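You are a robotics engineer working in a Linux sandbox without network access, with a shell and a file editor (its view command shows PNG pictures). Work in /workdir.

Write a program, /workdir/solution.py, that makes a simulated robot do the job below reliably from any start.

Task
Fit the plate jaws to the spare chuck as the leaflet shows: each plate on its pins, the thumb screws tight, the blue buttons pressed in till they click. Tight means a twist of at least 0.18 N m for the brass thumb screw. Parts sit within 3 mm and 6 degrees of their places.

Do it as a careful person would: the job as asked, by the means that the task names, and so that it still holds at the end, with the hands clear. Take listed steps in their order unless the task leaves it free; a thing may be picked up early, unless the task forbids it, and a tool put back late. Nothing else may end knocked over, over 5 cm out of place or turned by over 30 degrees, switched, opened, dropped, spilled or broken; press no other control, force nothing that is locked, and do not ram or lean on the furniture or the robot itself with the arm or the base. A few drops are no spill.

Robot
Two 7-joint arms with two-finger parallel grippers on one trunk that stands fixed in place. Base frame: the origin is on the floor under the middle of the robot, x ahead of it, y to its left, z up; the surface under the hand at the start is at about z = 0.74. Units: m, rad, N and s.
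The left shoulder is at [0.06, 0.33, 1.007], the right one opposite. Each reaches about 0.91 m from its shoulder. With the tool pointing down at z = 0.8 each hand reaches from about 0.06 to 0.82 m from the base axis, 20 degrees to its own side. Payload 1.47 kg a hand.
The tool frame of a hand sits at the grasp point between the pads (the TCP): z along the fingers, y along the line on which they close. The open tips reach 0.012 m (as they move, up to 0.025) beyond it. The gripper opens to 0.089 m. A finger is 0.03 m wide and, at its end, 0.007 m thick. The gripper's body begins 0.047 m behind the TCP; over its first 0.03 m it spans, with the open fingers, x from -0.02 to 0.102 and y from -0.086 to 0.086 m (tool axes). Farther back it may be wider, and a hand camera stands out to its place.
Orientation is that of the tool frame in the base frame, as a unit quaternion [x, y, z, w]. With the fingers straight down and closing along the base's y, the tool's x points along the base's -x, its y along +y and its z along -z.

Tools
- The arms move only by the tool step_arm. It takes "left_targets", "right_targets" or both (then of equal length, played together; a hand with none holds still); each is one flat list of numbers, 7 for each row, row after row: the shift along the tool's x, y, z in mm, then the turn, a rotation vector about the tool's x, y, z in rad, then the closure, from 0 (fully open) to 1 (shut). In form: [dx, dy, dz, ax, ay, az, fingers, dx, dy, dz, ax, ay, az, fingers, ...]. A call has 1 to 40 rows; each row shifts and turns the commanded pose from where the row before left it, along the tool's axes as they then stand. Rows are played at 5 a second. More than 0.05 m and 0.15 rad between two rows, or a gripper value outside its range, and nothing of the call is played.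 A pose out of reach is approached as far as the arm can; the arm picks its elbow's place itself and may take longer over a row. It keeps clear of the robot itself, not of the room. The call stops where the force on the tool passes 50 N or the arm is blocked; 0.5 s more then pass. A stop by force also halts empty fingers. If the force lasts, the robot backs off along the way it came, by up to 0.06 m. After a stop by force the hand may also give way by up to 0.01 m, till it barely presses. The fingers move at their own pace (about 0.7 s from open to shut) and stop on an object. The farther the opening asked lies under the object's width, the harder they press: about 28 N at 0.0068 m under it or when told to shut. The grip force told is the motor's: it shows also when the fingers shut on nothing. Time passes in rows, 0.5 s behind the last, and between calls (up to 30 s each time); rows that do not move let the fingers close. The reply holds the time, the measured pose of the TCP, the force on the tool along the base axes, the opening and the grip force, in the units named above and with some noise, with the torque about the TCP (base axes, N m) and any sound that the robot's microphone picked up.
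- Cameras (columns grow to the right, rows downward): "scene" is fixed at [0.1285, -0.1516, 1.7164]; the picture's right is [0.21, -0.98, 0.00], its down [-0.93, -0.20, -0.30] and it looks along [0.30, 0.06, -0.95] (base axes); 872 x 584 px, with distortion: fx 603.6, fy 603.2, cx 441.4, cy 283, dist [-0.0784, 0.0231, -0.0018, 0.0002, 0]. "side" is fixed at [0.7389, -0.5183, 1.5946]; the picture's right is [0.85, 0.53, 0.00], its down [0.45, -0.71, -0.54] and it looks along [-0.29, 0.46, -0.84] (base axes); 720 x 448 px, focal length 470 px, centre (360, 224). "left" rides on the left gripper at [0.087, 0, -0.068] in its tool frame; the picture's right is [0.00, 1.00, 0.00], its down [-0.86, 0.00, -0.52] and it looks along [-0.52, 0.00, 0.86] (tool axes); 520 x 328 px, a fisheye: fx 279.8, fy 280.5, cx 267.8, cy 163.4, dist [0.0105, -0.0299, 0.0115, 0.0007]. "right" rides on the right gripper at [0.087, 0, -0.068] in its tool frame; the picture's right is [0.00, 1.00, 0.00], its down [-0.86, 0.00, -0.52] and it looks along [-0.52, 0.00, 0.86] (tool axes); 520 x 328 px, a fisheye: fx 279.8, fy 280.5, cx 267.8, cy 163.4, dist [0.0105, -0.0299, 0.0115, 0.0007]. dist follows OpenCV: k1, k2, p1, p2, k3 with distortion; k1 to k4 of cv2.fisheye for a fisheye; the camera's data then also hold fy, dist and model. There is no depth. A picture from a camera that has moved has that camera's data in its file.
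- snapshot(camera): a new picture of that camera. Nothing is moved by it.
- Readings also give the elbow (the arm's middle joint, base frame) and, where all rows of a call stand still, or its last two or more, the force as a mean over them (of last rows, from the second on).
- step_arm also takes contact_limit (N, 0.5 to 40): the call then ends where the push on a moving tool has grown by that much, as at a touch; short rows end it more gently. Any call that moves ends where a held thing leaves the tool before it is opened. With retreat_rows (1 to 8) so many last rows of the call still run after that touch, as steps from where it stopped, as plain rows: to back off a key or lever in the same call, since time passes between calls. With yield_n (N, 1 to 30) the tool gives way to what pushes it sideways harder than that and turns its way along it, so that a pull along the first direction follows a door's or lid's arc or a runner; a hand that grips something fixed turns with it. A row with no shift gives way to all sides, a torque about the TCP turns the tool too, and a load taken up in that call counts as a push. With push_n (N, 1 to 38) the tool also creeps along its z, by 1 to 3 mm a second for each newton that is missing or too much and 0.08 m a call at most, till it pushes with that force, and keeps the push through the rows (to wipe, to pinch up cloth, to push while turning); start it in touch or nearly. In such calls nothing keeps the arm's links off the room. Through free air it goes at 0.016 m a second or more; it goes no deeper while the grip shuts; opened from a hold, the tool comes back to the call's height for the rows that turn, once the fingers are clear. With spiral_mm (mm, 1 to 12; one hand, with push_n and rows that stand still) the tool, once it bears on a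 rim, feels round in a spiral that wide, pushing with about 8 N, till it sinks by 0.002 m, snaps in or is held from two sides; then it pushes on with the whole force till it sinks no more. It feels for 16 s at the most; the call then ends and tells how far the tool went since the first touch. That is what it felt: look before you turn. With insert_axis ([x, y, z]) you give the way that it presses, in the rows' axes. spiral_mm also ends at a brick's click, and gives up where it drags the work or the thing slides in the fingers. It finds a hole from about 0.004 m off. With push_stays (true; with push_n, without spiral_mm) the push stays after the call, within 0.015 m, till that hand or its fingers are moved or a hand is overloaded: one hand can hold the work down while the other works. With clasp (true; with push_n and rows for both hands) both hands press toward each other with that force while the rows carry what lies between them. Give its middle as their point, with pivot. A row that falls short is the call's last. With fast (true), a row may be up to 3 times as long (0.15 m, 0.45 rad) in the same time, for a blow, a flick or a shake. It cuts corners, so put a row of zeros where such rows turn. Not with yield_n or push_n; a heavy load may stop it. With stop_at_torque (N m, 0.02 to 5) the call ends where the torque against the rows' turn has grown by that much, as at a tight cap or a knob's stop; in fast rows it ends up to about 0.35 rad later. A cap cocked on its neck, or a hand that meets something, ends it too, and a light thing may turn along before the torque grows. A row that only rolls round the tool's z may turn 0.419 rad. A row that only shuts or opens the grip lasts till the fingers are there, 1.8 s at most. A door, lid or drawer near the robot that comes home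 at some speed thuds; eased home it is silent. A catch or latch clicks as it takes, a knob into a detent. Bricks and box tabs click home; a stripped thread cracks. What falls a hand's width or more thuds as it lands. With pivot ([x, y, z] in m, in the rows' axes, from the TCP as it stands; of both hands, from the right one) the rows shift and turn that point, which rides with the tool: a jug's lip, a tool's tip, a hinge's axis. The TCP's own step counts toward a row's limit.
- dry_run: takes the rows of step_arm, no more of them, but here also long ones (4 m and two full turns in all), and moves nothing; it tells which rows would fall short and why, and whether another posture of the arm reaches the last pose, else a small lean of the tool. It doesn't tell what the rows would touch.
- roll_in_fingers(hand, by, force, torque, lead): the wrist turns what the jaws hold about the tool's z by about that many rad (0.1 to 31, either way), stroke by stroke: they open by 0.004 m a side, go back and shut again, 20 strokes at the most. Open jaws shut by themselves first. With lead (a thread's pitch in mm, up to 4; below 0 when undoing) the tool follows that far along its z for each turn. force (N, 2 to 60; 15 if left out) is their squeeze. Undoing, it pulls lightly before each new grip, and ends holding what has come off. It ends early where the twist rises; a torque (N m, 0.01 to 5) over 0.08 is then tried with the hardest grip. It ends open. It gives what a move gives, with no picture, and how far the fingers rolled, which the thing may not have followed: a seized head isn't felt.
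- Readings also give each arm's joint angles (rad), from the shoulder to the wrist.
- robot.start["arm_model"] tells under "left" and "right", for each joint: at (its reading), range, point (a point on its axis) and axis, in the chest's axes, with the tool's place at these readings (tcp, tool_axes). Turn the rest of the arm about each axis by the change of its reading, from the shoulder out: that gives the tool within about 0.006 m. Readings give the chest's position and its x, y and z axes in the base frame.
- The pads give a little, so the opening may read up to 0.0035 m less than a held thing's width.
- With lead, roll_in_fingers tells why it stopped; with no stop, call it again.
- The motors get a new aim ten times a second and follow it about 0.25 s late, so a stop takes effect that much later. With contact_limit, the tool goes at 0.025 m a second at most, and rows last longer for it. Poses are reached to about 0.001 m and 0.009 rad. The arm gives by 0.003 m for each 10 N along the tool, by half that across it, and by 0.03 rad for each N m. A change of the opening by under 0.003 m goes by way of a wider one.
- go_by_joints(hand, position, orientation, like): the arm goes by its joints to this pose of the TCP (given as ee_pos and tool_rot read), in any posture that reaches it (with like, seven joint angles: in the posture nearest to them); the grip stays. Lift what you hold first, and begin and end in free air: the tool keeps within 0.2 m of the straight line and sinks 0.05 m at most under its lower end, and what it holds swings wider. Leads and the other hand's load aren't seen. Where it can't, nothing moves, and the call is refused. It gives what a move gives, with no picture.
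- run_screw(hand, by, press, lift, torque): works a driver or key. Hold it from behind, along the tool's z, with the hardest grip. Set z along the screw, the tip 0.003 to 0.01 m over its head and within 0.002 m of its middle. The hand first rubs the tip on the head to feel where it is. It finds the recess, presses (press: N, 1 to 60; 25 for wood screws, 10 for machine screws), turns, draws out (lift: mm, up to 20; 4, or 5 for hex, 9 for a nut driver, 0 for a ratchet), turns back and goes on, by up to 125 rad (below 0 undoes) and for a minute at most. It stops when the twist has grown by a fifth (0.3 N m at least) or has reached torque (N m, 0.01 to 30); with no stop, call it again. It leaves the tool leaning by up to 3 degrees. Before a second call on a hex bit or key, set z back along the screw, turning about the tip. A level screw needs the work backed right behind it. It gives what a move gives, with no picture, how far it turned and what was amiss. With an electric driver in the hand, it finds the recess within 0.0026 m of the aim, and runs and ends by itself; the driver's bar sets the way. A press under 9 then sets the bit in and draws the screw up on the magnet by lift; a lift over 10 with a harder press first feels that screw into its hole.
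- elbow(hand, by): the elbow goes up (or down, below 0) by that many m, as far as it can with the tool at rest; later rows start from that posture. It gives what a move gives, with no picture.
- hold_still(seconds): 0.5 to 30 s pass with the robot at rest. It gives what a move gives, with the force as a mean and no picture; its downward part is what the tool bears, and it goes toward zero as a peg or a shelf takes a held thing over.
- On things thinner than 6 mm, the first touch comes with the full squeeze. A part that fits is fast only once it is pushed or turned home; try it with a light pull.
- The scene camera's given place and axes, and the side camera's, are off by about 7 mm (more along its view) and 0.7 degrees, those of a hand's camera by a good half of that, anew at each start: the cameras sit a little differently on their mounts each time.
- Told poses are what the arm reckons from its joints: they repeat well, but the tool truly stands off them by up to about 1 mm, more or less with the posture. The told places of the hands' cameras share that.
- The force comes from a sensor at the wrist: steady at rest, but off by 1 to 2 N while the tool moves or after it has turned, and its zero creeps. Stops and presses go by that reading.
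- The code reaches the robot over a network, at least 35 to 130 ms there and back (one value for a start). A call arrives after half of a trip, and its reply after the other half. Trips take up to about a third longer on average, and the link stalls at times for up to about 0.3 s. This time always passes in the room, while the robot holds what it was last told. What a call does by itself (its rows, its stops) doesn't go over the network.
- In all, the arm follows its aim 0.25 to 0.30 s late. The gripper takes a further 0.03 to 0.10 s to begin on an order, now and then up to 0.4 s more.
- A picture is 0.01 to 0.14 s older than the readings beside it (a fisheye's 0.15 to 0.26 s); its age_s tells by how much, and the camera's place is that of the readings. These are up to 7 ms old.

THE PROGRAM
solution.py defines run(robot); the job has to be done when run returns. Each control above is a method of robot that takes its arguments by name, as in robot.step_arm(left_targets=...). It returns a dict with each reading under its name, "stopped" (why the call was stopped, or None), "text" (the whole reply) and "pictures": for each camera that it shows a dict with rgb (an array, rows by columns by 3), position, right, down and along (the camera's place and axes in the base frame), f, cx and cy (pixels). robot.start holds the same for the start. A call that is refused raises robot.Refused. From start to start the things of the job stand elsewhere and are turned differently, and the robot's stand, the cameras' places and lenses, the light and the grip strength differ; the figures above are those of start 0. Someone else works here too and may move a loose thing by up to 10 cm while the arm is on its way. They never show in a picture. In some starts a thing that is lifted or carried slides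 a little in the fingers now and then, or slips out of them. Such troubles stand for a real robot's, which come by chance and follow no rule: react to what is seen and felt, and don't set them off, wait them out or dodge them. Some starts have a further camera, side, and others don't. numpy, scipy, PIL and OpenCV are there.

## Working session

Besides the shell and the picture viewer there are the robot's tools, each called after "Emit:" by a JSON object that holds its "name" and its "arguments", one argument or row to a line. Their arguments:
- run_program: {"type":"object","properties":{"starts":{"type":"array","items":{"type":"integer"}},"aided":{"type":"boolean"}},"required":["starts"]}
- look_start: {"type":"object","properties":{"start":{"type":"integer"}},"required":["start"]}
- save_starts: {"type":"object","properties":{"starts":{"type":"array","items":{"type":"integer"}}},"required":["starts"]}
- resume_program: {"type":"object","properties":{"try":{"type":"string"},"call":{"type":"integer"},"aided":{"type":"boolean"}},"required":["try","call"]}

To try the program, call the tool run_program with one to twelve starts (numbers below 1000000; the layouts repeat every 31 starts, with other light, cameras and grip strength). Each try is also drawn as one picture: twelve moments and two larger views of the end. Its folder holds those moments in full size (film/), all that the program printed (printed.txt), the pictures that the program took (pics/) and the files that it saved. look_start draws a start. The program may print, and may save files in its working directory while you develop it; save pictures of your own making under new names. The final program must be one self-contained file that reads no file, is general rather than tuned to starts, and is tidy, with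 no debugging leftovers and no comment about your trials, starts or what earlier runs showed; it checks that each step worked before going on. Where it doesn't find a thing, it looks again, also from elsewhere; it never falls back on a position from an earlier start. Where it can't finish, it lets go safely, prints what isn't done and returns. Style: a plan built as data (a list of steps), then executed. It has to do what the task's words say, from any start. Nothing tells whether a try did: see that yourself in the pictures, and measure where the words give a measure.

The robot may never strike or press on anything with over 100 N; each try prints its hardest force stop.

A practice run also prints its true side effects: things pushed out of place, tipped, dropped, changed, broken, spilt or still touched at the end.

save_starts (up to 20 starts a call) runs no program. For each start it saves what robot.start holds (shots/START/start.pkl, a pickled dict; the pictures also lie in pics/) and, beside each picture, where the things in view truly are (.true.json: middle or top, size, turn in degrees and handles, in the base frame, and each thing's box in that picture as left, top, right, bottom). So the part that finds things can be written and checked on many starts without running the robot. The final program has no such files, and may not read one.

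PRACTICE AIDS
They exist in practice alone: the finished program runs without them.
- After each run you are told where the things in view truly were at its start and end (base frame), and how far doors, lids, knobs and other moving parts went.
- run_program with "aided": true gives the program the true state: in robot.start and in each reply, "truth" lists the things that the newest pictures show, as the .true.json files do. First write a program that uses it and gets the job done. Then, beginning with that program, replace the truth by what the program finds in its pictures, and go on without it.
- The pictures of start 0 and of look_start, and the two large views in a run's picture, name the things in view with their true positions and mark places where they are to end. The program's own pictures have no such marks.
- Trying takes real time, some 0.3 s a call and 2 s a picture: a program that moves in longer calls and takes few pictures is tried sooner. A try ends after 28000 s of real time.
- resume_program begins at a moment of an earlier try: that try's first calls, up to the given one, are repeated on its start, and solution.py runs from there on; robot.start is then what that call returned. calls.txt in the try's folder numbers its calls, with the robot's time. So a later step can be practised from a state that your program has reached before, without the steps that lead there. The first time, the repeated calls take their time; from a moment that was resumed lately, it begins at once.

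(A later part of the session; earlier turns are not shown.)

```bash
cd /workdir; cat src/h_bench.py src/j_plan.py
```

```text
# ---------------------------------------------------------------- the bench

PARKING = {"right": pose([-0.03, -0.39, 0.27], hand_turn(0)), "left": pose([-0.1, 0.45, 0.29], hand_turn(0))}
NO_LOAD = np.zeros((0, 3))

# Sights as x and y of what is looked at, the hand's yaw and tilt, and the camera's distance; in mm and degrees.
SURVEYS = {"right": ((20, -230, 90, 25, 270), (-70, -200, 90, 10, 230), (110, -200, 90, 10, 230), (20, -20, 90, 25, 280),
                     (90, -110, 0, 20, 270), (-60, -110, 0, 20, 270), (100, -10, -90, 10, 260), (-70, -10, -90, 10, 260),
                     (20, -220, -90, 25, 270)),
           "left": ((10, 200, -90, 25, 280), (0, -40, -90, 20, 250), (0, 0, 0, 15, 280), (0, -70, 90, 0, 260),
                    (0, -30, 90, 10, 210), (10, 160, 90, 20, 280))}
OUTSKIRTS = {"right": ((-70, -360, 90, 20, 280), (150, -340, 90, 20, 280), (170, -180, 0, 35, 290), (-150, -150, 0, 15, 260),
                       (150, -340, -90, 20, 280), (-70, -360, -90, 20, 280)),
             "left": ((-80, 130, 90, 10, 260), (130, 130, 90, 10, 260), (170, 30, 0, 35, 290), (-150, 60, 0, 15, 260),
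                      (130, 290, -90, 15, 280), (-80, 290, -90, 15, 280))}


class Bench:
    """What is known of the things on the table, and the looking and travelling over it."""

    def __init__(self, robot):
        self.robot = robot
        self.arms = self.right, self.left = Arm(robot, "right"), Arm(robot, "left")
        self.working = self.right
        self.ground, self.chuck, self.calibrated = bare_board(), np.eye(4), False
        # The loose things, and how many plates, screws and buttons the last search did not find.
        self.parts, self.plates, self.unfound = [], [], np.zeros(3)
        # The jaws that bear a plate, and how deep a part is in each socket that has one.
        self.seated, self.depths = set(), {}

    # ---- what is known

    def seat(self, jaw):
        return seat_of(self.chuck, jaw)

    def fitted(self, socket, depth=None):
        return standing(socket.kind, holes_of(self.seat(socket.jaw))[socket.index], depth or self.depths[socket])

    def chuck_holes(self):
        """The open holes on top of the chuck, be they in a bare jaw or in its plate."""
        holes = [holes_of(self.seat(jaw))[index] for jaw in JAWS if jaw in self.seated
                 for index in range(len(PLATE_HOLES)) if Socket(jaw, index) not in self.depths]
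        holes += [[*self.seat(jaw)[:2, 3], *JAW_HOLES[0, 2:]] for jaw in JAWS if jaw not in self.seated]
        return np.array(holes)

    def terrain(self, without=(), seated=()):
        """The terrain, as if these things were gone and these jaws had plates; unscrewed plates get a wide berth."""
        terrain = Terrain(self.ground.heights)
        terrain.holes = np.vstack([RACK_HOLES, self.chuck_holes()])
        terrain.add_chuck(self.chuck)
        for jaw in self.seated.union(seated):
            terrain.add_plate(self.seat(jaw), 0 if Socket(jaw, 0) in self.depths else 4 * MM)
        for thing in self.plates + self.parts + [self.fitted(socket) for socket in self.depths]:
            if not any(thing is other for other in without):
                (terrain.add_part if isinstance(thing, Part) else terrain.add_plate)(thing)
        return terrain

    def forget(self, thing):
        self.parts, self.plates = ([other for other in things if other is not thing] for things in (self.parts, self.plates))

    def loose(self, kind):
        return [part for part in self.parts if part.kind is kind]

    def missing(self):
        """How many plates, screws and buttons are not accounted for."""
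        return np.maximum([len(JAWS) - len(self.plates) - len(self.seated),
                           *(kind.count - sum(thing.kind is kind for thing in (*self.parts, *self.depths))
                             for kind in (SCREW, BUTTON))], 0)

    # ---- travelling

    def hands(self):
        return self.arms if self.working is self.right else self.arms[::-1]

    def travel(self, arm, goal, load=NO_LOAD):
        """Bring a hand to a pose, with the other one out of its way."""
        if arm is not self.working:
            self.travel(self.working, PARKING[self.working.side])
            self.working = arm
        if arm.stray > 0.6 and not len(load):
            self.straighten(arm)
        self.go_over(arm, goal, load)
        if arm.stray > 1.0 and not len(load):
            self.straighten(arm)
            self.go_over(arm, goal)

    def go_over(self, arm, goal, load=NO_LOAD, down=True):
        """Go up, over and down, at the lowest level where the hand and its load clear everything; a load stays over the table."""
        terrain, start, nearest = self.terrain(), arm.pose, TABLE_EDGE + 80 * MM if len(load) else -1.0
        terrain.lift(50 * MM)
        gaps = sorted(round(gap, 3) for gap in (arm.gap, arm.gap if len(load) else (1 - arm.closure) * FULL_GAP))
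        body = np.vstack([hand_points(*gaps)[1], load])
        for level in np.arange(min(start[2, 3], goal[2, 3]), 0.42, 12 * MM):
            first, last = (shifted(T, max(level - T[2, 3], 0) * UP) for T in (start, goal))
            corners = [first, arm.eased(first, nearest), arm.eased(last, nearest), last]
            poses = [T for a, b in zip(corners, corners[1:]) for T in arm.way(arm.board @ a, arm.board @ b, 9 * MM)]
            if terrain.clearance(shifted(inverse(arm.board) @ poses, -10 * MM * UP), body).min() > 5 * MM:
                return arm.fly(*corners, goal if down else last, stride=(30 if len(load) else 42) * MM)
        raise Trouble(f"the {arm.side} hand has no free way")

    def straighten(self, arm):
        """Turning the hand makes the elbow stray; swing it back up, high enough for the hand's swerve."""
        high = shifted(arm.pose, max(0.15 + 0.06 * arm.stray - arm.pose[2, 3], 0) * UP)
        if arm.reaches(arm.eased(high)):
            arm.move(high, arm.eased(high))
            with suppress(self.robot.Refused):
                arm.swing(arm.eased(high))

    # ---- looking

    def look_over(self, arm, sights):
        """Yield a view for each of these sights that the hand has room for."""
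        terrain = self.terrain()
        arm.set_gap(FULL_GAP, now=False)
        for x, y, yaw, tilt, distance in sights:
            T = arm.looking_at(np.array([x, y, 25]) * MM, yaw * DEG, tilt * DEG, distance * MM)
            lowered = shifted(T, -15 * MM * UP)[None]
            if arm.reaches(T) and terrain.clearance(lowered, hand_points(FULL_GAP, FULL_GAP)[1])[0] > 5 * MM:
                self.travel(arm, T)
                yield arm.look()

    def find_the_board(self):
        """Find the board roughly, in the first picture or else from places over the table."""
        arm = self.right
        view = arm.view_of(self.robot.start["pictures"]["right"])
        for each in self.arms:
            each.swing(PARKING[each.side])
        for x, y in ((-0.05, -0.3), (-0.05, -0.15), (-0.17, -0.3), (0.05, -0.3), (-0.05, -0.4), (-0.05, 0.0), (None, None)):
            score, found = find_pattern(view, KIT_HOLES, turned=40, moved=0.5)
            if score >= 7:
                self.left.board = self.right.board = arm.board @ found
                return
            if x is not None:
                arm.fly(pose([x, y, 0.29], hand_turn(0, 25 * DEG)))
                view = arm.look()
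        raise Trouble("the board is not to be seen")

    def survey(self):
        """Calibrate both hands' cameras on the kit's holes, and find all things."""
        views = []
        for arm in self.arms:
            arm.board = self.right.board
            own = list(self.look_over(arm, SURVEYS[arm.side]))
            arm.calibrate(own)
            views += own
        self.calibrated = True
        add_cloths(self.ground, views)
        add_leaflet(self.ground, views)
        self.take_stock(views)
        self.search(views=views)

    def take_stock(self, views):
        """Forget the loose things that these views show to be gone, and note those that they show anew."""
        taken = np.vstack([apply(self.chuck, JAW_HOLES[:, :3]) - 3 * MM * UP, *(self.seat(jaw)[:3, 3] for jaw in self.seated)])
        for plate in find_plates(views, self.ground):
            if np.linalg.norm(taken - plate[:3, 3], axis=1).min() > 10 * MM:
                if plate[2, 2] > np.cos(3 * DEG):
                    plate = pose(plate[:3, 3], turn(np.arctan2(plate[1, 0], plate[0, 0]) * UP))
                self.plates = [plate] + [old for old in self.plates if np.linalg.norm(old[:3, 3] - plate[:3, 3]) > 30 * MM]
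        del self.plates[len(JAWS) - len(self.seated):]
        for part in self.parts:
            near = [view for view in views if np.linalg.norm(view.eye - part.centre) < 0.3]
            near = showing(near, part, self.terrain([part]))
            if len(near) > 1 and not any(borne_out([view], part, 4 * MM) for view in near):
                self.forget(part)
        ground = self.terrain(without=self.parts)
        places = places_over(ground, (TABLE_EDGE - 15 * MM, -0.48), (0.32, 0.42))
        for kind in (SCREW, BUTTON):
            known = self.loose(kind) + [self.fitted(socket) for socket in self.depths if socket.kind is kind]
            self.parts[:0] = find_parts(views, kind, ground, places, known)

    def search(self, near=None, views=()):
        """Look for missing things: first round a place, then all over the board, then farther out.

        A search round a place is for what has just gone missing, not for what the last search could not find either.
        """
        rounds = [(arm, sights[arm.side]) for sights in (SURVEYS, OUTSKIRTS)[bool(views):] for arm in self.arms]
        if near is not None:
            x, y = np.clip(near[:2] / MM, (-150, -340), (170, 280))
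            rounds[:0] = [(self.working, [(x, y, yaw, 12, 240) for yaw in (90, 0, -90)]),
                          (self.working, [(x, y, yaw, 30, 290) for yaw in (-120, -45, 45, 120)])]
        views = list(views)
        for arm, sights in rounds:
            if np.all(self.missing() <= (0 if near is None else self.unfound)):
                break
            for view in self.look_over(arm, sights):
                register(view, np.vstack([RACK_HOLES, self.chuck_holes()]))
                views.append(view)
            if len(views) > 1:
                self.take_stock(views[-15:])
        self.unfound = self.missing()

    def locate_chuck(self, view, turned=4, moved=8 * MM):
        """The chuck stands loose on the board: bring its pose up to date by the holes that a view shows."""
        holes = self.chuck_holes()
        _, change = find_pattern(view, holes, turned, moved)
        if change is None:
            return
        kept, pixels = view.match(holes_of(change, holes), 3 * MM)
        if len(kept) >= (3 if moved < 10 * MM else 4):
            def misses(x):
                return (view.project(apply(level_nudge(x) @ change, holes[kept, :3])) - pixels).ravel()

            fit = least_squares(misses, np.zeros(3), loss="soft_l1")
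            if np.quantile(np.abs(fit.fun), 0.7) < 1.5:
                self.chuck = level_nudge(fit.x) @ change @ self.chuck

    def sits_well(self, view, jaw):
        """Whether a plate shows on a jaw's pins; until it is screwed down it may hang a little over the jaw's end."""
        register(view, self.chuck_holes())
        seen = fit_plate([view], self.seat(jaw))
        if seen is None:
            return False
        off = inverse(self.seat(jaw)) @ seen
        return np.linalg.norm(off[:3, 3]) < 3.3 * MM and np.all(np.abs(turn_vector(off[:3, :3]) / DEG - [0, 3.3, 0]) < (3, 6.5, 3))

    def inspect(self):
        """Look down on the chuck; a plate or part that no view shows in its place no longer counts as fitted."""
        jaws, sockets = {jaw for jaw in self.seated if Socket(jaw, 0) not in self.depths}, set(self.depths)
        x, y = self.chuck[:2, 3] / MM
        for arm in self.hands():
            for view in self.look_over(arm, [(x, y, yaw, 20, 250) for yaw in (0, 70, -70)]):
                self.locate_chuck(view, turned=30, moved=0.11)
                jaws = {jaw for jaw in jaws if not self.sits_well(view, jaw)}
                sockets = {socket for socket in sockets if not borne_out([view], self.fitted(socket))}
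                if not jaws and not sockets:
                    return True
        self.seated -= jaws
        self.depths = {socket: depth for socket, depth in self.depths.items() if socket not in sockets}
        return False


# ---------------------------------------------------------------- the plan

@dataclass
class Step:
    """A step is done once its action has run through; if it has a test, for as long as that holds."""
    name: str
    action: Callable
    test: Callable = None
    tries: int = 8
    ran: bool = False

    def is_done(self):
        return self.test() if self.test else self.ran


def make_plan(fitter):
    """The leaflet's steps in its order, after the looking and the laying ready."""
    def plate_step(jaw):
        return Step(f"set a plate on the pins of the {jaw} jaw", partial(fitter.fit_jaw_plate, jaw), lambda: jaw in fitter.seated)

    def part_step(name, action, socket, depth, tries=8):
        return Step(f"{name} the {socket.jaw} plate", partial(action, socket), lambda: fitter.depths.get(socket, 0) >= depth, tries)

    screws = [Socket(jaw, 0) for jaw in JAWS]
    buttons = [Socket(jaw, index) for jaw in ("far", "right", "left", "near") for index in (3, 4)]
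    return [
        Step("find the board", fitter.find_the_board, tries=1),
        Step("find the plates, screws and buttons", fitter.survey, tries=3),
        Step("stand awkward screws and buttons in the racks", fitter.make_ready, tries=12),
        *(plate_step(jaw) for jaw in JAWS),
        *(part_step("set a thumb screw into", fitter.set_screw, socket, SET_IN) for socket in screws),
        *(part_step("run down the thumb screw of", fitter.run_down, socket, RUN_DOWN, tries=4) for socket in screws),
        *(part_step("tighten the thumb screw of", fitter.tighten, socket, SCREWED_HOME, tries=3) for socket in screws),
        *(part_step(f"press button {socket.index - 2} into", fitter.press_button, socket, CLICKED_HOME) for socket in buttons),
        Step("look the work over", fitter.check_all, tries=4),
        Step("take the hands clear", fitter.withdraw, tries=2),
    ]


def attempt(name, action, robot):
    try:
        action()
        return True
    except (Trouble, robot.Refused) as trouble:
        print(f"{name}: {trouble}")
        return False


def run(robot):
    fitter = Fitter(robot)
    plan = make_plan(fitter)
    while (open_steps := [step for step in plan if not step.is_done()]) and open_steps[0].tries:
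        step = open_steps[0]
        step.tries -= 1
        step.ran = attempt(step.name, step.action, robot)
        if step.ran:
            print("Done:", step.name)
        else:
            attempt("look again", fitter.recover, robot)
    if open_steps:
        attempt("let go", fitter.let_go, robot)
        attempt("take the hands clear", fitter.withdraw, robot)
        print("Not done:", *(step.name for step in open_steps), sep="\n  ")
```

```bash
cd /workdir; sed -n 1,260p src/i_skills.py
```

```text
# ---------------------------------------------------------------- the work

HOVER = 50 * MM
# Where to try for a hole or for the pins, in a plate's frame; a miss towards the chuck's middle is the more harmless one.
PECKS = np.c_[np.vstack([np.zeros((2, 2)), circle(6) * -1.2, circle(12) * -2.3]) - [0.4, 0], np.zeros(20)] * MM
# How deep the tip of a screw or a button is in its socket.
SET_IN, RUN_DOWN, SCREWED_HOME, CLICKED_HOME = in_mm(10.5, 15.3, 16.5, 8)
STROKE, SCREW_PITCH, TIGHT = 5.0, 1 * MM, 0.2


class Fitter(Bench):
    """The steps of the job. Each checks its own result and raises Trouble if that is not right."""

    def __init__(self, robot):
        super().__init__(robot)
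        self.taken = None
        self.judged = []

    # ---- taking and letting go

    def grasp(self, arm, thing, grip, width):
        """Close in on a thing from over it and grip it."""
        self.forget(thing)
        if arm.feel(grip, 5) > 3.5 * MM:
            arm.failed.append(grip)
            raise Trouble("the hand met something on its way down")
        arm.set_gap(0)
        if not width - 4.5 * MM < arm.gap < width + 3 * MM:
            arm.failed.append(grip)
            raise Trouble(f"the fingers closed to {arm.gap / MM:.0f} mm, not {width / MM:.0f} mm")

    def lift(self, arm, load):
        """Lift what the fingers hold; from under a plate's edge it is first drawn out."""
        grip, terrain = arm.pose, self.terrain()
        outwards = unit((grip - self.chuck)[:3, 3] * [1, 1, 0])
        ways = [shifted(grip, 9 * MM * UP + out * outwards) for out in np.arange(0, 60, 4) * MM]
        free = next((T for T in ways if not terrain.overhangs(apply(T, load))), ways[0])
        for goal in ([] if free is ways[0] else [ways[0], free]) + [shifted(free, 11 * MM * UP)]:
            if arm.feel(goal, 10) > 5 * MM:
                arm.failed.append(grip)
                raise Trouble("the thing did not come up")
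        self.taken = shifted(free, -9 * MM * UP), load

    def check_hold(self, arm, width):
        if arm.gap < width - 5 * MM:
            raise Trouble("the thing has slipped out of the fingers")

    def release(self, arm, gap):
        self.taken = None
        arm.set_gap(gap)
        arm.fly(shifted(arm.pose, HOVER * way_out(arm.pose)), stride=15 * MM)

    def let_go(self):
        """Set down what the hand still holds where it was taken, open the fingers and rise."""
        arm = self.working
        arm.play()
        if self.taken and arm.gap > 2 * MM:
            (grip, load), self.taken = self.taken, None
            if arm.feel(shifted(arm.pose, 20 * MM * UP), 10) < 5 * MM:
                self.travel(arm, shifted(grip, 20 * MM * UP), load)
                arm.feel(grip, 4)
        self.taken = None
        if arm.closure == 1:
            arm.set_gap(arm.gap + FINGER_PLAY)
        if arm.pose[2, 3] < PLATE_TOP + HOVER:
            arm.fly(shifted(arm.pose, HOVER * way_out(arm.pose)), stride=15 * MM)

    def recover(self):
        """After a trouble: let go, and see how things now stand."""
        near_chuck = np.linalg.norm((self.working.pose - self.chuck)[:2, 3]) < 0.16
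        try:
            self.let_go()
        except Trouble:
            self.let_go()
        place = self.working.pose[:3, 3]
        if self.calibrated:
            if near_chuck:
                self.inspect()
            self.search(place)

    # ---- moving screws and buttons

    def seize(self, move):
        """Grip a move's part where it now shows; gives the part in the tool's frame."""
        arm, part = move.arm, move.part
        arm.set_gap(move.width + FINGER_PLAY, now=False)
        self.travel(arm, shifted(move.grip, HOVER * way_out(move.grip)))
        seen = borne_out([arm.look()], part)
        if seen is None:
            self.forget(part)
            raise Trouble(f"the {part.kind.name} is no longer as it was")
        grip = shifted(move.grip, seen.centre - part.centre)
        self.grasp(arm, part, grip, move.width)
        held = part.moved(inverse(move.grip))
        held.centre += (inverse(arm.pose) @ grip)[:3, 3] * [1, 0, 1]
        return held

    def carry(self, move):
        """Take a part and bring it to the move's target, where it is still held."""
        arm, held = move.arm, self.seize(move)
        if in_same_hole(move.part, move.target):
            return
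        load = held.slices().reshape(-1, 3)
        self.lift(arm, load)
        found = best_hold(np.zeros((1, 1)), -Router.MOST, Grips(arm, self.terrain(), move.target, Holds.only(held, move.width)))
        if found is None:
            raise Trouble(f"the {held.kind.name} cannot be put down as it is held")
        self.travel(arm, shifted(found[1], 28 * MM * UP), load)
        self.check_hold(arm, move.width)
        if move.target.lean > 45 * DEG:
            arm.feel(shifted(found[1], -MM * UP), 3)
        elif move.target.kind is SCREW and move.target.centre[2] > PLATE_TOP:
            self.ease_in(arm, held, move.target)
        else:
            self.insert(arm, held, move.target)
        self.check_hold(arm, move.width)

    def in_hand(self, view, held):
        """How the part lies in the fingers, as the hand's camera shows it."""
        seen, share = refine([view], held.moved(view.tool), held=True, firm=(0.5, 0.5, 15))
        seen = seen.moved(inverse(view.tool))
        return Part(held.kind, seen.centre, unit(seen.axis * [1, 0, 1])) if share > 0.25 else held

    def line_up(self, arm, held, target):
        """By sight: the part in the tool's frame, and the tool's pose that stands its tip on the mouth of the target's hole."""
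        holes, view = self.terrain().holes, arm.look()
        hole = holes[np.linalg.norm(holes[:, :2] - target.centre[:2], axis=1).argmin()]
        held = self.in_hand(view, held)
        kept, pixels = view.match(hole[None], 4 * MM)
        mouth = view.hit(pixels[0], hole[2]) if len(kept) else hole[:3]
        axis = arm.pose[:3, :3] @ held.axis
        R = turn(unit(np.cross(axis, -UP)) * angle_between(axis, -UP)) @ arm.pose[:3, :3]
        return held, pose(mouth - R @ held.at(held.kind.tip), R)

    def insert(self, arm, held, target):
        """Set the held part's tip into the hole under it; if it lands on the rim, feel round for the hole."""
        for peck in PECKS[1:8:2]:
            held, touching = self.line_up(arm, held, target)
            depth = (apply(touching, held.centre) - target.centre)[2]
            touching = shifted(touching, peck - PECKS[0])
            arm.fly(shifted(touching, 6 * MM * UP), stride=12 * MM)
            if arm.feel(shifted(touching, -depth * UP), 3) > 0.5 * depth and not arm.heard("snap"):
                arm.play(rest=2, push_n=8, spiral_mm=3.5, insert_axis=held.axis.tolist())
            if (touching - arm.pose)[2, 3] > 0.5 * depth or arm.heard("snap") or arm.gap < 2 * MM:
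                return
            if arm.feel(shifted(touching, 20 * MM * UP), 6) > 5 * MM:
                return
        raise Trouble(f"the {held.kind.name} does not find its hole")

    def ease_in(self, arm, held, target):
        """Find a loose plate's hole with light pecks, and lower the screw only so far that it can drop onto its thread.

        Feeling round, or meeting the thread with the screw still held, would shake the other plates off their jaws.
        """
        outwards = turn(np.arctan2(*(target.centre - self.chuck[:3, 3])[1::-1]) * UP)
        for attempt, peck in enumerate(PECKS @ outwards.T):
            if attempt % 8 == 0:
                self.check_hold(arm, 2 * SCREW.radius)
                held, touching = self.line_up(arm, held, target)
            arm.fly(shifted(touching, peck + 2.5 * MM * UP), stride=10 * MM)
            if arm.feel(shifted(touching, peck - 5 * MM * UP), 3, MM) < 2.2 * MM:
                arm.feel(shifted(arm.pose, -2 * MM * outwards[:, 0]), 1.5, 0.4 * MM)
                arm.feel(shifted(arm.pose, (touching[2, 3] - 7 * MM - arm.pose[2, 3]) * UP), 3, MM)
                return
            if attempt % 8 == 7:
                arm.fly(shifted(touching, 20 * MM * UP), stride=10 * MM)
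        raise Trouble("the thumb screw does not find its hole")

    def set_aside(self, move):
        """Make a move that ends at a stop on the part's way."""
        self.carry(move)
        self.release(move.arm, move.width + FINGER_PLAY)
        rest = move.rest
        if rest.lean < 45 * DEG:
            rest = Part(rest.kind, rest.at(0.4 * (rest.kind.tip - rest.kind.shoulder)), rest.axis)
            self.parts[:0] = [rest] if borne_out([move.arm.look()], rest) else []
        self.search(rest.centre)

    def move_aside(self, parts):
        """The first move that takes one of these parts to a free place in the racks, or None."""
        for part in parts:
            in_the_air = standing(part.kind, self.chuck[:3, 3] + 140 * MM * UP, 0)
            move = Router(self.arms, self.terrain([part]), in_the_air).route(part, direct=False)
            if move and np.linalg.norm(move.rest.centre - part.centre) > 10 * MM:
                return move
        return None

    def make_ready(self):
        """Stand in the racks all parts that could not be taken straight to a socket once the plates are on."""
        goals = {SCREW: self.fitted(Socket("right", 0), SET_IN), BUTTON: self.fitted(Socket("right", 3), CLICKED_HOME)}
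        self.parts.sort(key=lambda part: -round(part.lean))
        for _ in range(40):
            part = next((part for part in self.parts if part not in self.judged), None)
            if part is None:
                return
            goal, later, move = goals[part.kind], self.terrain(self.parts + self.plates, JAWS), None
            if later.overhangs(part.slices().reshape(-1, 3)) or not Router(self.arms, later, goal).move(part, goal, Router.EASY):
                move = self.move_aside([part])
            if move:
                self.set_aside(move)
            else:
                self.judged.append(part)

    def choose(self, goal):
        """The next move that brings a part nearer to this hole, or else frees one."""
        if not self.loose(goal.kind):
            self.search()
        parts = sorted(self.loose(goal.kind), key=lambda part: np.linalg.norm(part.centre - goal.centre))
        if not parts:
            raise Trouble(f"no {goal.kind.name} is to be seen")
        routers = []
        for part in parts:
            routers.append(Router(self.arms, self.terrain([part]), goal))
            move = routers[-1].move(part, goal, Router.MOST if in_same_hole(part, goal) else Router.EASY)
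            if move:
                return move
        moves = [move for router, part in zip(routers, parts) if (move := router.route(part))]
        if moves:
            return min(moves, key=lambda move: move.risk)
        move = self.move_aside(other for other in self.parts
                               if any(0 < np.linalg.norm(other.centre - part.centre) < 70 * MM for part in parts))
        if move is None:
            self.forget(parts[0])
            raise Trouble(f"no {goal.kind.name} can be gripped where it lies")
        return move

    def bring(self, goal):
        """Bring a part into its hole; gives the arm, which still holds it."""
        for _ in range(8):
            move = self.choose(goal)
            if move.target is goal:
                self.carry(move)
                return move.arm
            self.set_aside(move)
        raise Trouble(f"the {goal.kind.name} gets no nearer to its hole")

    # ---- fitting screws and buttons

    def see_fitted(self, arm, socket, depth):
        """Note a part as fitted if the hand's camera shows it in its socket."""
        view = arm.look()
        self.locate_chuck(view)
        self.depths.pop(socket, None)
        if not borne_out([view], self.fitted(socket, depth)):
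            raise Trouble(f"the {socket.kind.name} does not show in its place")
        self.depths[socket] = depth

    def press_button(self, socket):
        arm = self.bring(self.fitted(socket, CLICKED_HOME))
        for attempt, push in enumerate((10, 18, 18)):
            if not arm.heard("snap"):
                if attempt:
                    # Let go for a moment, so that a button that is held askew can right itself in its hole.
                    arm.play([closure_for(2 * BUTTON.radius + FINGER_PLAY), 1.0])
                arm.feel(shifted(arm.pose, -12 * MM * UP), push, 2 * MM)
        if not arm.heard("snap") and arm.feel(shifted(arm.pose, 6 * MM * UP), 3, MM) < 3 * MM:
            raise Trouble("the button did not click")
        self.release(arm, 2 * BUTTON.radius + FINGER_PLAY)
        self.see_fitted(arm, socket, CLICKED_HOME)
```

```bash
cd /workdir; sed -n 260,520p src/i_skills.py; cat dev/rec.py dev/full.py
```

```text
    def set_screw(self, socket):
        if not self.inspect():
            raise Trouble("something on the chuck is out of place")
        arm = self.bring(self.fitted(socket, SET_IN))
        self.release(arm, 2 * SCREW.radius + FINGER_PLAY)
        self.see_fitted(arm, socket, SET_IN)

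    def straddle(self, socket):
        """Put open fingers round the head of a screw in its socket; gives the arm and its poses through one stroke."""
        def start(arm):
            place = self.fitted(socket, SCREWED_HOME).at(4.5 * MM - tip_reach(2 * SCREW.radius))
            return pose(place, hand_turn(arm.bearing(place) + STROKE / 2))

        arm = next((arm for arm in self.hands() if arm.reaches(start(arm)) and arm.reaches(shifted(start(arm), HOVER * UP))), None)
        if arm is None:
            raise Trouble("no hand reaches the screw")
        arm.set_gap(2 * SCREW.radius + FINGER_PLAY, now=False)
        self.travel(arm, shifted(start(arm), HOVER * UP))
        self.see_fitted(arm, socket, self.depths[socket])
        if arm.feel(start(arm), 5) > 3 * MM:
            raise Trouble("the hand met something on its way to the screw")
        return arm, [arm.aim @ pose(1.2 * SCREW_PITCH * angle / (2 * np.pi) * UP, turn(angle * UP))
                     for angle in np.linspace(0, STROKE, 13)]

    def twist(self, arm, steps):
        if arm.play(steps, rest=0)["stopped"]:
            raise Trouble(f"the turning was {arm.reply['stopped']}")
        self.check_hold(arm, 2 * SCREW.radius)

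    def run_down(self, socket):
        """Turn a screw most of its way in, so that it keeps its plate on the jaw while the others are tightened."""
        arm, stroke = self.straddle(socket)
        opening, back = 2 * SCREW.radius + FINGER_PLAY, []
        for _ in range(6):
            self.twist(arm, [*back, 1.0, *stroke[1:]])
            back = [closure_for(opening), *stroke[-2::-1], None]
        self.release(arm, opening)
        self.see_fitted(arm, socket, RUN_DOWN)

    def tighten(self, socket):
        """Turn a screw until it resists a slow trial turn with the full twist, then finish with a brisk turn."""
        arm, stroke = self.straddle(socket)
        opening, back = 2 * SCREW.radius + FINGER_PLAY, []
        trial = [stroke[0] @ pose(R=turn(angle * UP)) for angle in (0.1, 0.2, 0.3, 0.4)]
        for _ in range(9):
            self.twist(arm, [*back, 1.0])
            if "torque" in (arm.play(trial, rest=0, stop_at_torque=TIGHT)["stopped"] or ""):
                self.twist(arm, [arm.aim @ pose(R=turn(0.41 * row * UP)) for row in range(1, 6)])
                self.release(arm, opening)
                return self.see_fitted(arm, socket, SCREWED_HOME)
            self.twist(arm, [stroke[1], *stroke[2:]])
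            back = [closure_for(opening), *stroke[-2::-1], None]
        raise Trouble("the screw does not get tight")

    # ---- moving and fitting plates

    def choose_plate(self, plates, grips, seat=None):
        """The arm, plate and grip with the most room, of those that can go on to the seat, or else to a rest; or None."""
        choices = []
        for plate in plates:
            terrain = self.terrain([plate])
            rooms = room_score(terrain.clearance(shifted(plate @ grips, MM * UP), hand_points(PLATE_WIDTH, PLATE_OPENING)[1]))
            costs = awkwardness(grips) - rooms + np.linalg.norm(middle_of(plate) - self.chuck[:3, 3]) - 30 * plate[2, 3]
            for arm in self.arms:
                own = costs + 2 * (arm is self.right) + 4 * arm.distrust(plate @ grips)
                choices += zip(own, repeat((arm, plate, terrain)), grips)
        for cost, (arm, plate, terrain), grip in sorted(choices, key=lambda choice: choice[0]):
            if cost < np.inf and arm.can_work_at(plate @ grip, terrain):
                goal = free_rest(arm, plate, grip, terrain) if seat is None else seat
                if goal is not None and arm.can_work_at(goal @ grip, terrain):
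                    return arm, plate, grip
        return None

    def take_plate(self, arm, plate, grip):
        """Grip a plate where it now shows and lift it; gives whether it has its top side up."""
        arm.set_gap(PLATE_OPENING, now=False)
        self.travel(arm, shifted(plate @ grip, HOVER * way_out(plate @ grip)))
        view = arm.look()
        seen = fit_plate([view], plate, 5 * MM, firm=1)
        if seen is None:
            self.forget(plate)
            raise Trouble("the plate is no longer where it was")
        self.grasp(arm, plate, seen @ grip, PLATE_WIDTH)
        self.lift(arm, plate_load(grip))
        return shows_top(view, seen)

    def rest_plate(self, arm, plate, grip):
        """Lay the plate that has been taken on a free pair of rests."""
        rest = free_rest(arm, plate, grip, self.terrain())
        if rest is None:
            raise Trouble("no rest is free for the plate")
        self.travel(arm, shifted(rest @ grip, 20 * MM * UP), plate_load(grip))
        arm.feel(shifted(rest @ grip, -MM * UP), 4)
        self.check_hold(arm, PLATE_WIDTH)
        self.release(arm, PLATE_OPENING)
        self.plates.insert(0, rest)

    def meeting(self, grip):
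        """Where the left hand can hold a plate's end up to the right one: its pose, and the other's before and in the roll."""
        terrain, body = self.terrain(), hand_points(PLATE_THICKNESS, PLATE_OPENING)[1]
        end = middle_of(inverse(grip)) + [-40 * MM - tip_reach(PLATE_THICKNESS), 0, PLATE_THICKNESS / 2]
        pinch = pose(end, np.roll(np.eye(3), 1, axis=0))
        steps = np.array([pinch @ pose(-HOVER * UP), *(pinch @ pose(R=turn(angle * UP)) for angle in np.linspace(0, -np.pi, 13))])
        for z, y, x, yaw in product((0.125, 0.155), (0.2, 0.15), (0.0, -0.07, 0.07), (70, 60, 80)):
            T = pose([x, y, z], hand_turn(yaw * DEG, -70 * DEG))
            if (terrain.clearance(shifted(T, -10 * MM * UP)[None], np.vstack([body, plate_load(grip)])).all()
                    and self.left.can_work_at(T, terrain) and all(self.right.can_work_at(step, terrain) for step in T @ steps)):
                return T, T @ steps
        raise Trouble("the hands have no place to turn the plate over")

    def turn_over(self, grip):
        """The right hand takes the left one's plate by its end, rolls it over and gives it back; gives the new grip."""
        left, right = self.left, self.right
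        holding, (waiting, pinch, *roll) = self.meeting(grip)
        self.travel(left, holding, plate_load(grip))
        right.set_gap(40 * MM, now=False)
        self.go_over(right, waiting)
        try:
            self.grasp(right, None, pinch, PLATE_THICKNESS)
            left.set_gap(FULL_GAP)
            left.fly(holding @ pose(-HOVER * UP), stride=15 * MM)
            right.play(right.board @ roll)
            self.check_hold(right, PLATE_THICKNESS)
            self.grasp(left, None, holding @ pose(-MM * UP), PLATE_WIDTH)
        finally:
            right.set_gap(40 * MM)
            right.move(right.pose @ pose(-HOVER * UP), stride=15 * MM)
            self.go_over(right, PARKING["right"])
        return pose([2 * PLATE_MIDDLE, 0, MM], turn(np.pi * UP)) @ grip

    def drag(self, plate, shifts):
        """Press the shut fingers on a plate and slide it, by the first of these shifts for which the hand has room."""
        terrain, body = self.terrain([plate]), hand_points(0, 0)[1]
        presses = np.array([pose(apply(plate, [PLATE_MIDDLE, y, 0]), hand_turn(yaw * DEG, tilt * DEG))
                            @ pose([PAD_HALF_WIDTH * (tilt > 0), 0, -tip_reach(0)])
                            for y, tilt, yaw in product(in_mm(0, 20, -20, 40, -40), (0, 25), range(0, 360, 45))])
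        for shift in shifts:
            rooms = np.min([terrain.clearance(shifted(presses, share * shift + 5 * MM * UP), body) for share in (0, 0.5, 1)], axis=0)
            for press, arm in product(presses[rooms > 2 * MM], self.hands()):
                if not arm.distrust(press) and all(arm.can_work_at(T, terrain) for T in (press, shifted(press, shift))):
                    arm.set_gap(0, now=False)
                    self.travel(arm, shifted(press, 25 * MM * UP))
                    self.forget(plate)
                    arm.feel(shifted(press, -10 * MM * UP), 4)
                    arm.move(shifted(arm.pose, shift), stride=4 * MM, push_n=9, insert_axis=(-arm.pose[2, :3]).tolist())
                    arm.move(shifted(arm.pose, HOVER * UP), stride=15 * MM)
                    self.search(middle_of(plate) + shift)
                    return True
        return False

    def make_room(self, plate):
        """For a plate that cannot be gripped: move a small part away, slide the plate, or take another off its jaw again."""
        outline, floor = apply(plate, PLATE_OUTLINE), Terrain(self.ground.heights)
        if move := self.move_aside(part for part in self.parts if np.linalg.norm(outline - part.centre, axis=1).min() < 35 * MM):
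            return self.set_aside(move)
        floor.add_chuck(self.chuck, jaws=())
        for other in self.plates:
            if other is not plate:
                floor.add_plate(other)
        ways = slides(plate, self.arms, self.terrain([plate]), floor)[:16]
        if self.drag(plate, [shift for shift, good in ways if good]):
            return None
        for jaw in sorted(self.seated, key=lambda jaw: np.linalg.norm(self.seat(jaw)[:3, 3] - middle_of(plate) - [0, 0.03, 0])):
            if Socket(jaw, 0) not in self.depths:
                self.seated.remove(jaw)
                self.plates.insert(0, self.seat(jaw))
                if choice := self.choose_plate(self.plates[:1], PLAIN_GRIPS):
                    self.take_plate(*choice)
                    self.rest_plate(*choice)
                raise Trouble(f"the {jaw} plate had to come off again to make room")
        if not self.drag(plate, [shift for shift, _ in ways]):
            raise Trouble("a plate can neither be gripped nor slid")

    def fit_jaw_plate(self, jaw):
        """Bring a plate onto a jaw. One that has fallen near the chuck comes first: it is freed and turned over as needed."""
        for _ in range(14):
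            if not self.plates:
                self.search()
            plates = [plate for plate in self.plates if np.linalg.norm((middle_of(plate) - self.chuck[:3, 3])[:2]) < 0.145] or self.plates
            if not plates:
                raise Trouble("no plate is to be seen")
            plain = self.choose_plate(plates, PLAIN_GRIPS, self.seat(jaw)) or self.choose_plate(plates, PLAIN_GRIPS)
            if choice := plain or self.choose_plate(plates, PLATE_GRIPS):
                arm, plate, grip = choice
                ready = self.take_plate(arm, plate, grip)
                if plain and not ready and arm is self.left:
                    grip, ready = self.turn_over(grip), True
                if plain and ready and arm.can_work_at(self.seat(jaw) @ grip, self.terrain()):
                    return self.seat_plate(arm, grip, jaw)
                self.rest_plate(arm, plate, grip)
            else:
                self.make_room(plates[0])
        raise Trouble("the plate gets no nearer to its jaw")

    def seat_plate(self, arm, grip, jaw):
        """Carry the held plate low to the chuck's side, so that it passes over no other plate, and set it on its pins."""
        seat, load = self.seat(jaw), plate_load(grip)
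        beside = self.chuck[:3, 3] + 0.15 * unit(np.round(seat[:3, 0]) + [0, 1.01, 0])
        if arm.pose[1, 3] > 0.12:
            self.go_over(arm, pose(beside + 70 * MM * UP, (seat @ grip)[:3, :3]), load, down=False)
        self.travel(arm, shifted(seat @ grip, 28 * MM * UP), load)
        seated = self.set_on_pins(arm, inverse(grip), seat)
        # The plate's weight lies over the jaw's end. Pushed outwards, it wedges on its pins and stays.
        arm.move(shifted(seated, 2.5 * MM * seat[:3, 0] + 1.5 * MM * UP))
        arm.move(shifted(seated, 2.5 * MM * seat[:3, 0] - 1.5 * MM * UP))
        arm.set_gap(PLATE_WIDTH + 4 * MM)
        self.release(arm, PLATE_WIDTH + 13 * MM)
        self.seated.add(jaw)
        if not self.sits_well(arm.look(), jaw) and not self.inspect():
            raise Trouble("a plate does not sit on its pins")

    def set_on_pins(self, arm, held, seat):
        """Line the held plate up by sight and lower it, until it goes down over its pins; gives the tool's pose there."""
        for attempt, peck in enumerate(np.vstack([PECKS[:1], PECKS[:14]]) @ seat[:3, :3].T):
            self.check_hold(arm, PLATE_WIDTH)
            view = arm.look()
            register(view, self.chuck_holes())
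            seen = next((seen for within in (4 * MM, 9 * MM)
                         if (seen := fit_plate([view], view.tool @ held, within)) is not None), None)
            if seen is None:
                raise Trouble("the plate has shifted too far in the fingers")
            held = inverse(view.tool) @ seen
            seated = shifted(seat, peck) @ inverse(seen) @ arm.pose
            arm.fly(shifted(seated, 10 * MM * UP), stride=10 * MM)
            if attempt:
                arm.feel(shifted(seated, -5 * MM * UP), 12, 2 * MM)
                if arm.pose[2, 3] - seated[2, 3] < 0.5 * PIN_HEIGHT:
                    return pose([*arm.pose[:2, 3], seated[2, 3]], arm.pose[:3, :3])
                arm.fly(shifted(seated, 10 * MM * UP), stride=10 * MM)
        raise Trouble("the plate does not go onto its pins")

    # ---- the end

    def check_all(self):
        if not self.inspect():
            raise Trouble("something on the chuck is out of place")

    def withdraw(self):
        self.working.set_gap(FULL_GAP, now=False)
        self.travel(self.working, PARKING[self.working.side])


def in_same_hole(part, other):
    return max(part.lean, other.lean) < 20 * DEG and np.linalg.norm((part.centre - other.centre) * [1, 1, 0.4]) < 5 * MM


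import pickle, time, traceback
np.set_printoptions(precision=2, suppress=True, linewidth=200)
class Rec:
    def __init__(s, robot):
        s.r=robot; s.start=robot.start; s.Refused=robot.Refused; s.log=[('start',{},robot.start)]; s.t0=time.time(); s.extra={}
    def __getattr__(s, name):
        def f(**k):
            r=getattr(s.r,name)(**k); s.log.append((name,k,r))
            if r.get('stopped') or r.get('heard'): print('[%d]       %s %s'%(len(s.log)-1,(r.get('stopped') or '').replace('stopped in ','').split('; the comm')[0][:90],'HEARD '+r['heard'] if r.get('heard') else ''))
            return r
        return f
    def dump(s):
        pickle.dump((s.log,s.extra),open('log.pkl','wb'))
        print('calls',len(s.log),'real',round(time.time()-s.t0))
def recorded(fn):
    def run(robot):
        r=Rec(robot)
        try: fn(r)
        except Exception: print(traceback.format_exc())
        finally: r.dump()
    return run
def show(a,tag=''):
    T=a.pose
    print('[%d] %-10s p'%(len(a.robot.log)-1,tag),T[:3,3]*1e3,'yaw %.2f'%(hand_yaw(T[:3,:3])/DEG),'lean',T[:2,2]/DEG,'F',a.force,'T',a.reading('ft_torque'),'gap %.1f'%(a.gap*1e3),'t',a.reply.get('t'))


# ---- development logging
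import functools
REC=None
def P(*a): print('[%d]'%(len(REC.log)-1),*a,flush=True)
def pd(p): return '%s%s lean %d h %d'%(p.kind.name[:2],(p.centre*1e3).round(1),p.lean/DEG,np.arctan2(p.axis[1],p.axis[0])/DEG)
def md(m):
    hold=m.part.moved(inverse(m.grip))
    return '%s | %s w%.0f risk %.1f bend %d x %.0f d %.1f yaw %d tilt %d roll %d -> %s'%(pd(m.part),m.arm.side,m.width*1e3,m.risk,round(np.arctan2(hold.axis[0],hold.axis[2])/DEG),hold.centre[0]*1e3,(tip_reach(m.width)-hold.centre[2])*1e3,hand_yaw(m.grip)/DEG,np.arcsin(m.grip[2,0])/DEG,np.arcsin(m.grip[2,1])/DEG,pd(m.target))
def patch(cls,name):
    def deco(f):
        old=getattr(cls,name); setattr(cls,name,lambda *a,**k:f(old,*a,**k))
    return deco
def note(kind,*a): REC.extra.setdefault('ev',[]).append((len(REC.log)-1,kind,*a))
def pp(p): return (p.kind.name,p.centre.copy(),p.axis.copy())
@patch(Arm,'look')
def _(old,arm):
    v=old(arm); note('view',arm.side,v.camera.copy(),v.tool.copy(),v.gap,v.wood.copy(),arm.board.copy()); return v
@patch(Arm,'feel')
def _(old,arm,goal,force,*a):
    d=old(arm,goal,force,*a); P('    feel %.0fN left %.1f F'%(force,d*1e3),arm.force,'gap %.1f'%(arm.gap*1e3)); return d
@patch(Fitter,'carry')
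def _(old,f,m):
    P('  carry',md(m),'t',m.arm.reply['t']); note('carry',pp(m.part),m.grip,m.width,pp(m.target),m.arm.side); return old(f,m)
@patch(Fitter,'grasp')
def _(old,f,arm,*a):
    try: return old(f,arm,*a)
    finally: P('    grasp gap %.1f force %.1f stray %.1f'%(arm.gap*1e3,arm.reading('gripper_force'),arm.stray))
@patch(Bench,'straighten')
def _(old,f,arm):
    q,t=arm.stray,arm.reply['t']; old(f,arm); P('      straighten %s %.1f -> %.1f  %.1fs'%(arm.side,q,arm.stray,arm.reply['t']-t))
@patch(Bench,'locate_chuck')
def _(old,f,view,*a,**k):
    c=f.chuck; old(f,view,*a,**k); note('chuck',f.chuck.copy())
    P('    chuck','NOT LOCATED' if c is f.chuck else '%s yaw %.2f'%(f.chuck[:2,3]*1e3,turn_vector(f.chuck[:3,:3])[2]/DEG))
_refine=refine; LAST=[None]
def refine(views,part,held=False,**o):
    r=_refine(views,part,held,**o); LAST[0]=r; return r
_borne_out=borne_out
def borne_out(views,part,*a):
    r=_borne_out(views,part,*a); s,share=LAST[0]
    if not STOCK[0]: note('confirm',pp(part),pp(s),share)
    if not STOCK[0] and not (INSPECT[0] and r): P('    confirm',part.kind.name[:2],'ok' if r else 'NO','share %.2f'%share,'shift',(s.centre-part.centre)*1e3,'ang %.1f'%(angle_between(s.axis,part.axis)/DEG))
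    return r
INSPECT=[False]
@patch(Bench,'inspect')
def _(old,f):
    INSPECT[0]=True
    try: r=old(f)
    finally: INSPECT[0]=False
    P('  inspect',r); return r
@patch(Fitter,'in_hand')
def _(old,f,view,held,*a):
    r=old(f,view,held,*a); s,share=LAST[0]; note('in_hand',pp(held),pp(r),share)
    P('    in hand share %.2f'%share,'shift',(r.centre-held.centre)*1e3,'ang %.1f'%(angle_between(r.axis,held.axis)/DEG),'tip',(r.at(r.kind.tip)-held.at(r.kind.tip))*1e3); return r
@patch(Bench,'take_stock')
def _(old,f,views):
    before=list(f.parts); t=time.process_time(); STOCK[0]=True; old(f,views); STOCK[0]=False
    P('  stock: %d views, %d plates, %d screws, %d buttons, %.1fs'%(len(views),len(f.plates),len(f.loose(SCREW)),len(f.loose(BUTTON)),time.process_time()-t))
    for p in f.parts:
        if all(np.linalg.norm(p.centre-q.centre)>0.003 for q in before): print('        new',pd(p))
    for p in before:
        if p not in f.parts: print('        gone',pd(p))
    for p in f.plates:
        if middle_of(p)[1]<0.135 or p[2,2]<0.998: print('        plate',ppl(p))
    note('stock',[pp(p) for p in f.parts],list(f.plates))
    if 'ground' not in REC.extra: REC.extra['ground']=(f.ground.heights*1e3).astype(np.uint8) if f.ground.heights.max()<0.255 else f.ground.heights.astype(np.float16)
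    for a in f.arms: REC.extra[a.side[0].upper()+'b']=a.board; REC.extra[a.side[0].upper()+'m']=a.mount
_fit_plate=fit_plate
def fit_plate(views,guess,*a,**k):
    r=_fit_plate(views,guess,*a,**k)
    if len(views)==1 and not STOCK[0]:
        note('plate',guess,r)
        if r is None: P('    plate None')
        elif not INSPECT[0] or np.linalg.norm(turn_vector((inverse(guess)@r)[:3,:3]))>0.03: d=inverse(guess)@r; P('    plate off',d[:3,3]*1e3,turn_vector(d[:3,:3])/DEG)
    return r
STOCK=[False]
def true_plates():
    r=next((r for n,k,r in REC.log[::-1] if 'truth' in r),None)
    if r is None: return ''
    T=r['truth']; T=T['things'] if isinstance(T,dict) else T; B=REC.extra['Lb'][:3,3]
    return ' | '.join('%s t%s y%s'%(((np.array(t['centre'])-B)*1e3).round(),t.get('tilt'),t['yaw']) for t in T if 'plate' in t['name'] and (t.get('tilt') or t['centre'][1]-B[1]<0.14))
def ppl(T): return '%s tilt %.0f yaw %.0f'%((middle_of(T)*1e3).round(),np.arccos(min(T[2,2],1))/DEG,np.arctan2(T[1,0],T[0,0])/DEG)
@patch(Fitter,'take_plate')
def _(old,f,arm,plate,grip):
    P('  take plate',arm.side,ppl(plate),'offset %.0f tilt %.0f'%(grip[1,3]*1e3,np.arcsin(grip[2,0])/DEG),'yaw %.0f'%(hand_yaw(plate@grip)/DEG),'t',arm.reply['t']); r=old(f,arm,plate,grip)
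    if not r: P('    FLIPPED')
    return r
for _n in ('rest_plate','turn_over','make_room','seat_plate'):
    def _mk(n):
        @patch(Fitter,n)
        def _(old,f,*a):
            P('  '+n,ppl(a[0]) if n=='make_room' else '','t %.0f'%simt())
            try: return old(f,*a)
            finally: P('    true',true_plates())
    _mk(_n)
@patch(Fitter,'drag')
def _(old,f,plate,shifts):
    P('  drag',[(s[:2]*1e3).round() for s in shifts[:3]]); return old(f,plate,shifts)
MAX_TROUBLES,MAX_T=6,2200
class Stop(Exception): pass
TROUBLES=[]
def simt(): return next(r['t'] for n,k,r in REC.log[::-1] if 't' in r)
_attempt=attempt
def attempt(name,action,robot):
    if len(TROUBLES)>=MAX_TROUBLES or simt()>MAX_T: raise Stop()
    try: action(); P('OK' ,name,'t %.0f'%simt()); return True
    except (Trouble,robot.Refused) as e: P('TROUBLE',name+':',e,'t %.0f'%simt()); TROUBLES.append('[%d] %s: %s'%(len(REC.log)-1,name,e)); return False
_print=print
def print(*a,**k):
    if a and a[0]=='Done:': return
    if a and a[0]=='Not done:': a=a[:3]; TROUBLES.append('NOT DONE')
    _print(*a,**k,file=OUT) if OUT else _print(*a,**k)
OUT=None
_run=run
def logged(robot):
    global REC,OUT
    REC=robot; OUT=open('dev.txt','w')
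    try: _run(robot); end='FINISHED'
    except Stop: end='STOPPED'
    finally: OUT.close(); OUT=None
    print(*TROUBLES,sep='\n'); print(end,'sim t',simt(),'cpu %.0f'%time.process_time())
run=recorded(logged)
```

```bash
cd /workdir; cat dev/ins.py; python dev/ins.py 037 | cut -c1-220 | head -90
```

```text
import sys,os; sys.path.insert(0,'dev')
from rep import *
for run in sorted(os.path.basename(p) for a in sys.argv[1:] for p in glob.glob('runs/'+a+'*')):
    log,ex=getlog(run); out=[]
    for e in ex['ev']:
        if e[1]=='carry': tgt=e[5]
        if e[1]=='in_hand':
            i=e[0]; where='S' if tgt[1][2]>0.08 else 'r'; k=tgt[0][0]
            if k=='t' and where=='S':
                n=0
                for j in range(i+1,min(i+40,len(log))):
                    if log[j][0]=='snapshot': break
                    n+=log[j][1].get('contact_limit')==3
                out.append('tS%d'%(n-1)); continue
            s=k+where+':'
            if i+3>=len(log): continue
            if 'spiral_mm' in log[i+3][1]:
                r=log[i+3][2]; side=next(x for x in log[i+3][1] if 'targets' in x)[:-8]
                d=(np.array(r[side+'_ee_pos'])-log[i+2][2][side+'_ee_pos'])*1e3
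                s+='spiral(%.0fs %s %s d%.1f z%.1f)'%(r['t']-log[i+2][2]['t'],'sank' if 'sank' in (r['stopped'] or '') else (r['stopped'] or 'TIME')[-20:],r.get('heard') or '',np.hypot(*d[:2]),d[2])
            else: s+='direct'+('' if where=='r' or log[i+2][2].get('heard') else '-nosnap')
            out.append(s)
    print(run,*out,'\n')
037_start0 br:spiral(7s sank  d4.0 z-8.2) br:direct br:spiral(5s sank  d2.7 z-7.4) br:direct tr:spiral(2s now the measured one  d6.1 z2.9) tr:spiral(1s now the measured one  d3.1 z1.0) tr:spiral(1s now the measured one  

037_start19 br:spiral(8s sank  d3.9 z-8.3) tr:spiral(6s sank  d4.5 z-12.6) tr:spiral(6s sank  d2.1 z-12.1) br:spiral(3s sank  d0.4 z-6.7) tr:direct tS1 tS1 tS1 tS1 bS:direct 

037_start20 br:spiral(12s sank  d6.1 z-8.9) br:spiral(14s sank  d5.2 z-8.5) tr:spiral(18s TIME  d1.3 z-14.5) br:direct br:direct tr:direct tS1 tS1 tS4 tS2 bS:spiral(2s sank snap d0.4 z-7.1) bS:spiral(2s sank snap d1.4 z-

037_start21 tr:spiral(8s sank  d3.4 z-13.7) br:spiral(5s sank  d1.4 z-8.1) br:direct br:direct tr:direct tS1 tS1 tS2 tS1 bS:spiral(10s sank  d4.3 z-6.9) bS:direct-nosnap bS:direct-nosnap bS:direct-nosnap bS:direct-nosnap

037_start27 tr:spiral(17s TIME  d0.7 z-5.9) br:spiral(17s TIME  d0.5 z-3.2) br:direct br:spiral(13s TIME  d8.9 z-6.6) tS5 tS1 tS1 tr:spiral(16s sank  d1.3 z-7.8) tS1 tr:spiral(17s TIME  d0.0 z-3.4) tS1 bS:spiral(3s sank 

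037_start8 br:spiral(5s sank  d2.4 z-7.5) tr:direct br:spiral(3s sank  d1.1 z-7.5) br:direct tS2 tS2 tS1 tS1 bS:spiral(6s sank snap d1.9 z-5.8) bS:spiral(9s sank snap d1.5 z-8.2) bS:direct bS:direct bS:direct bS:direct b
```

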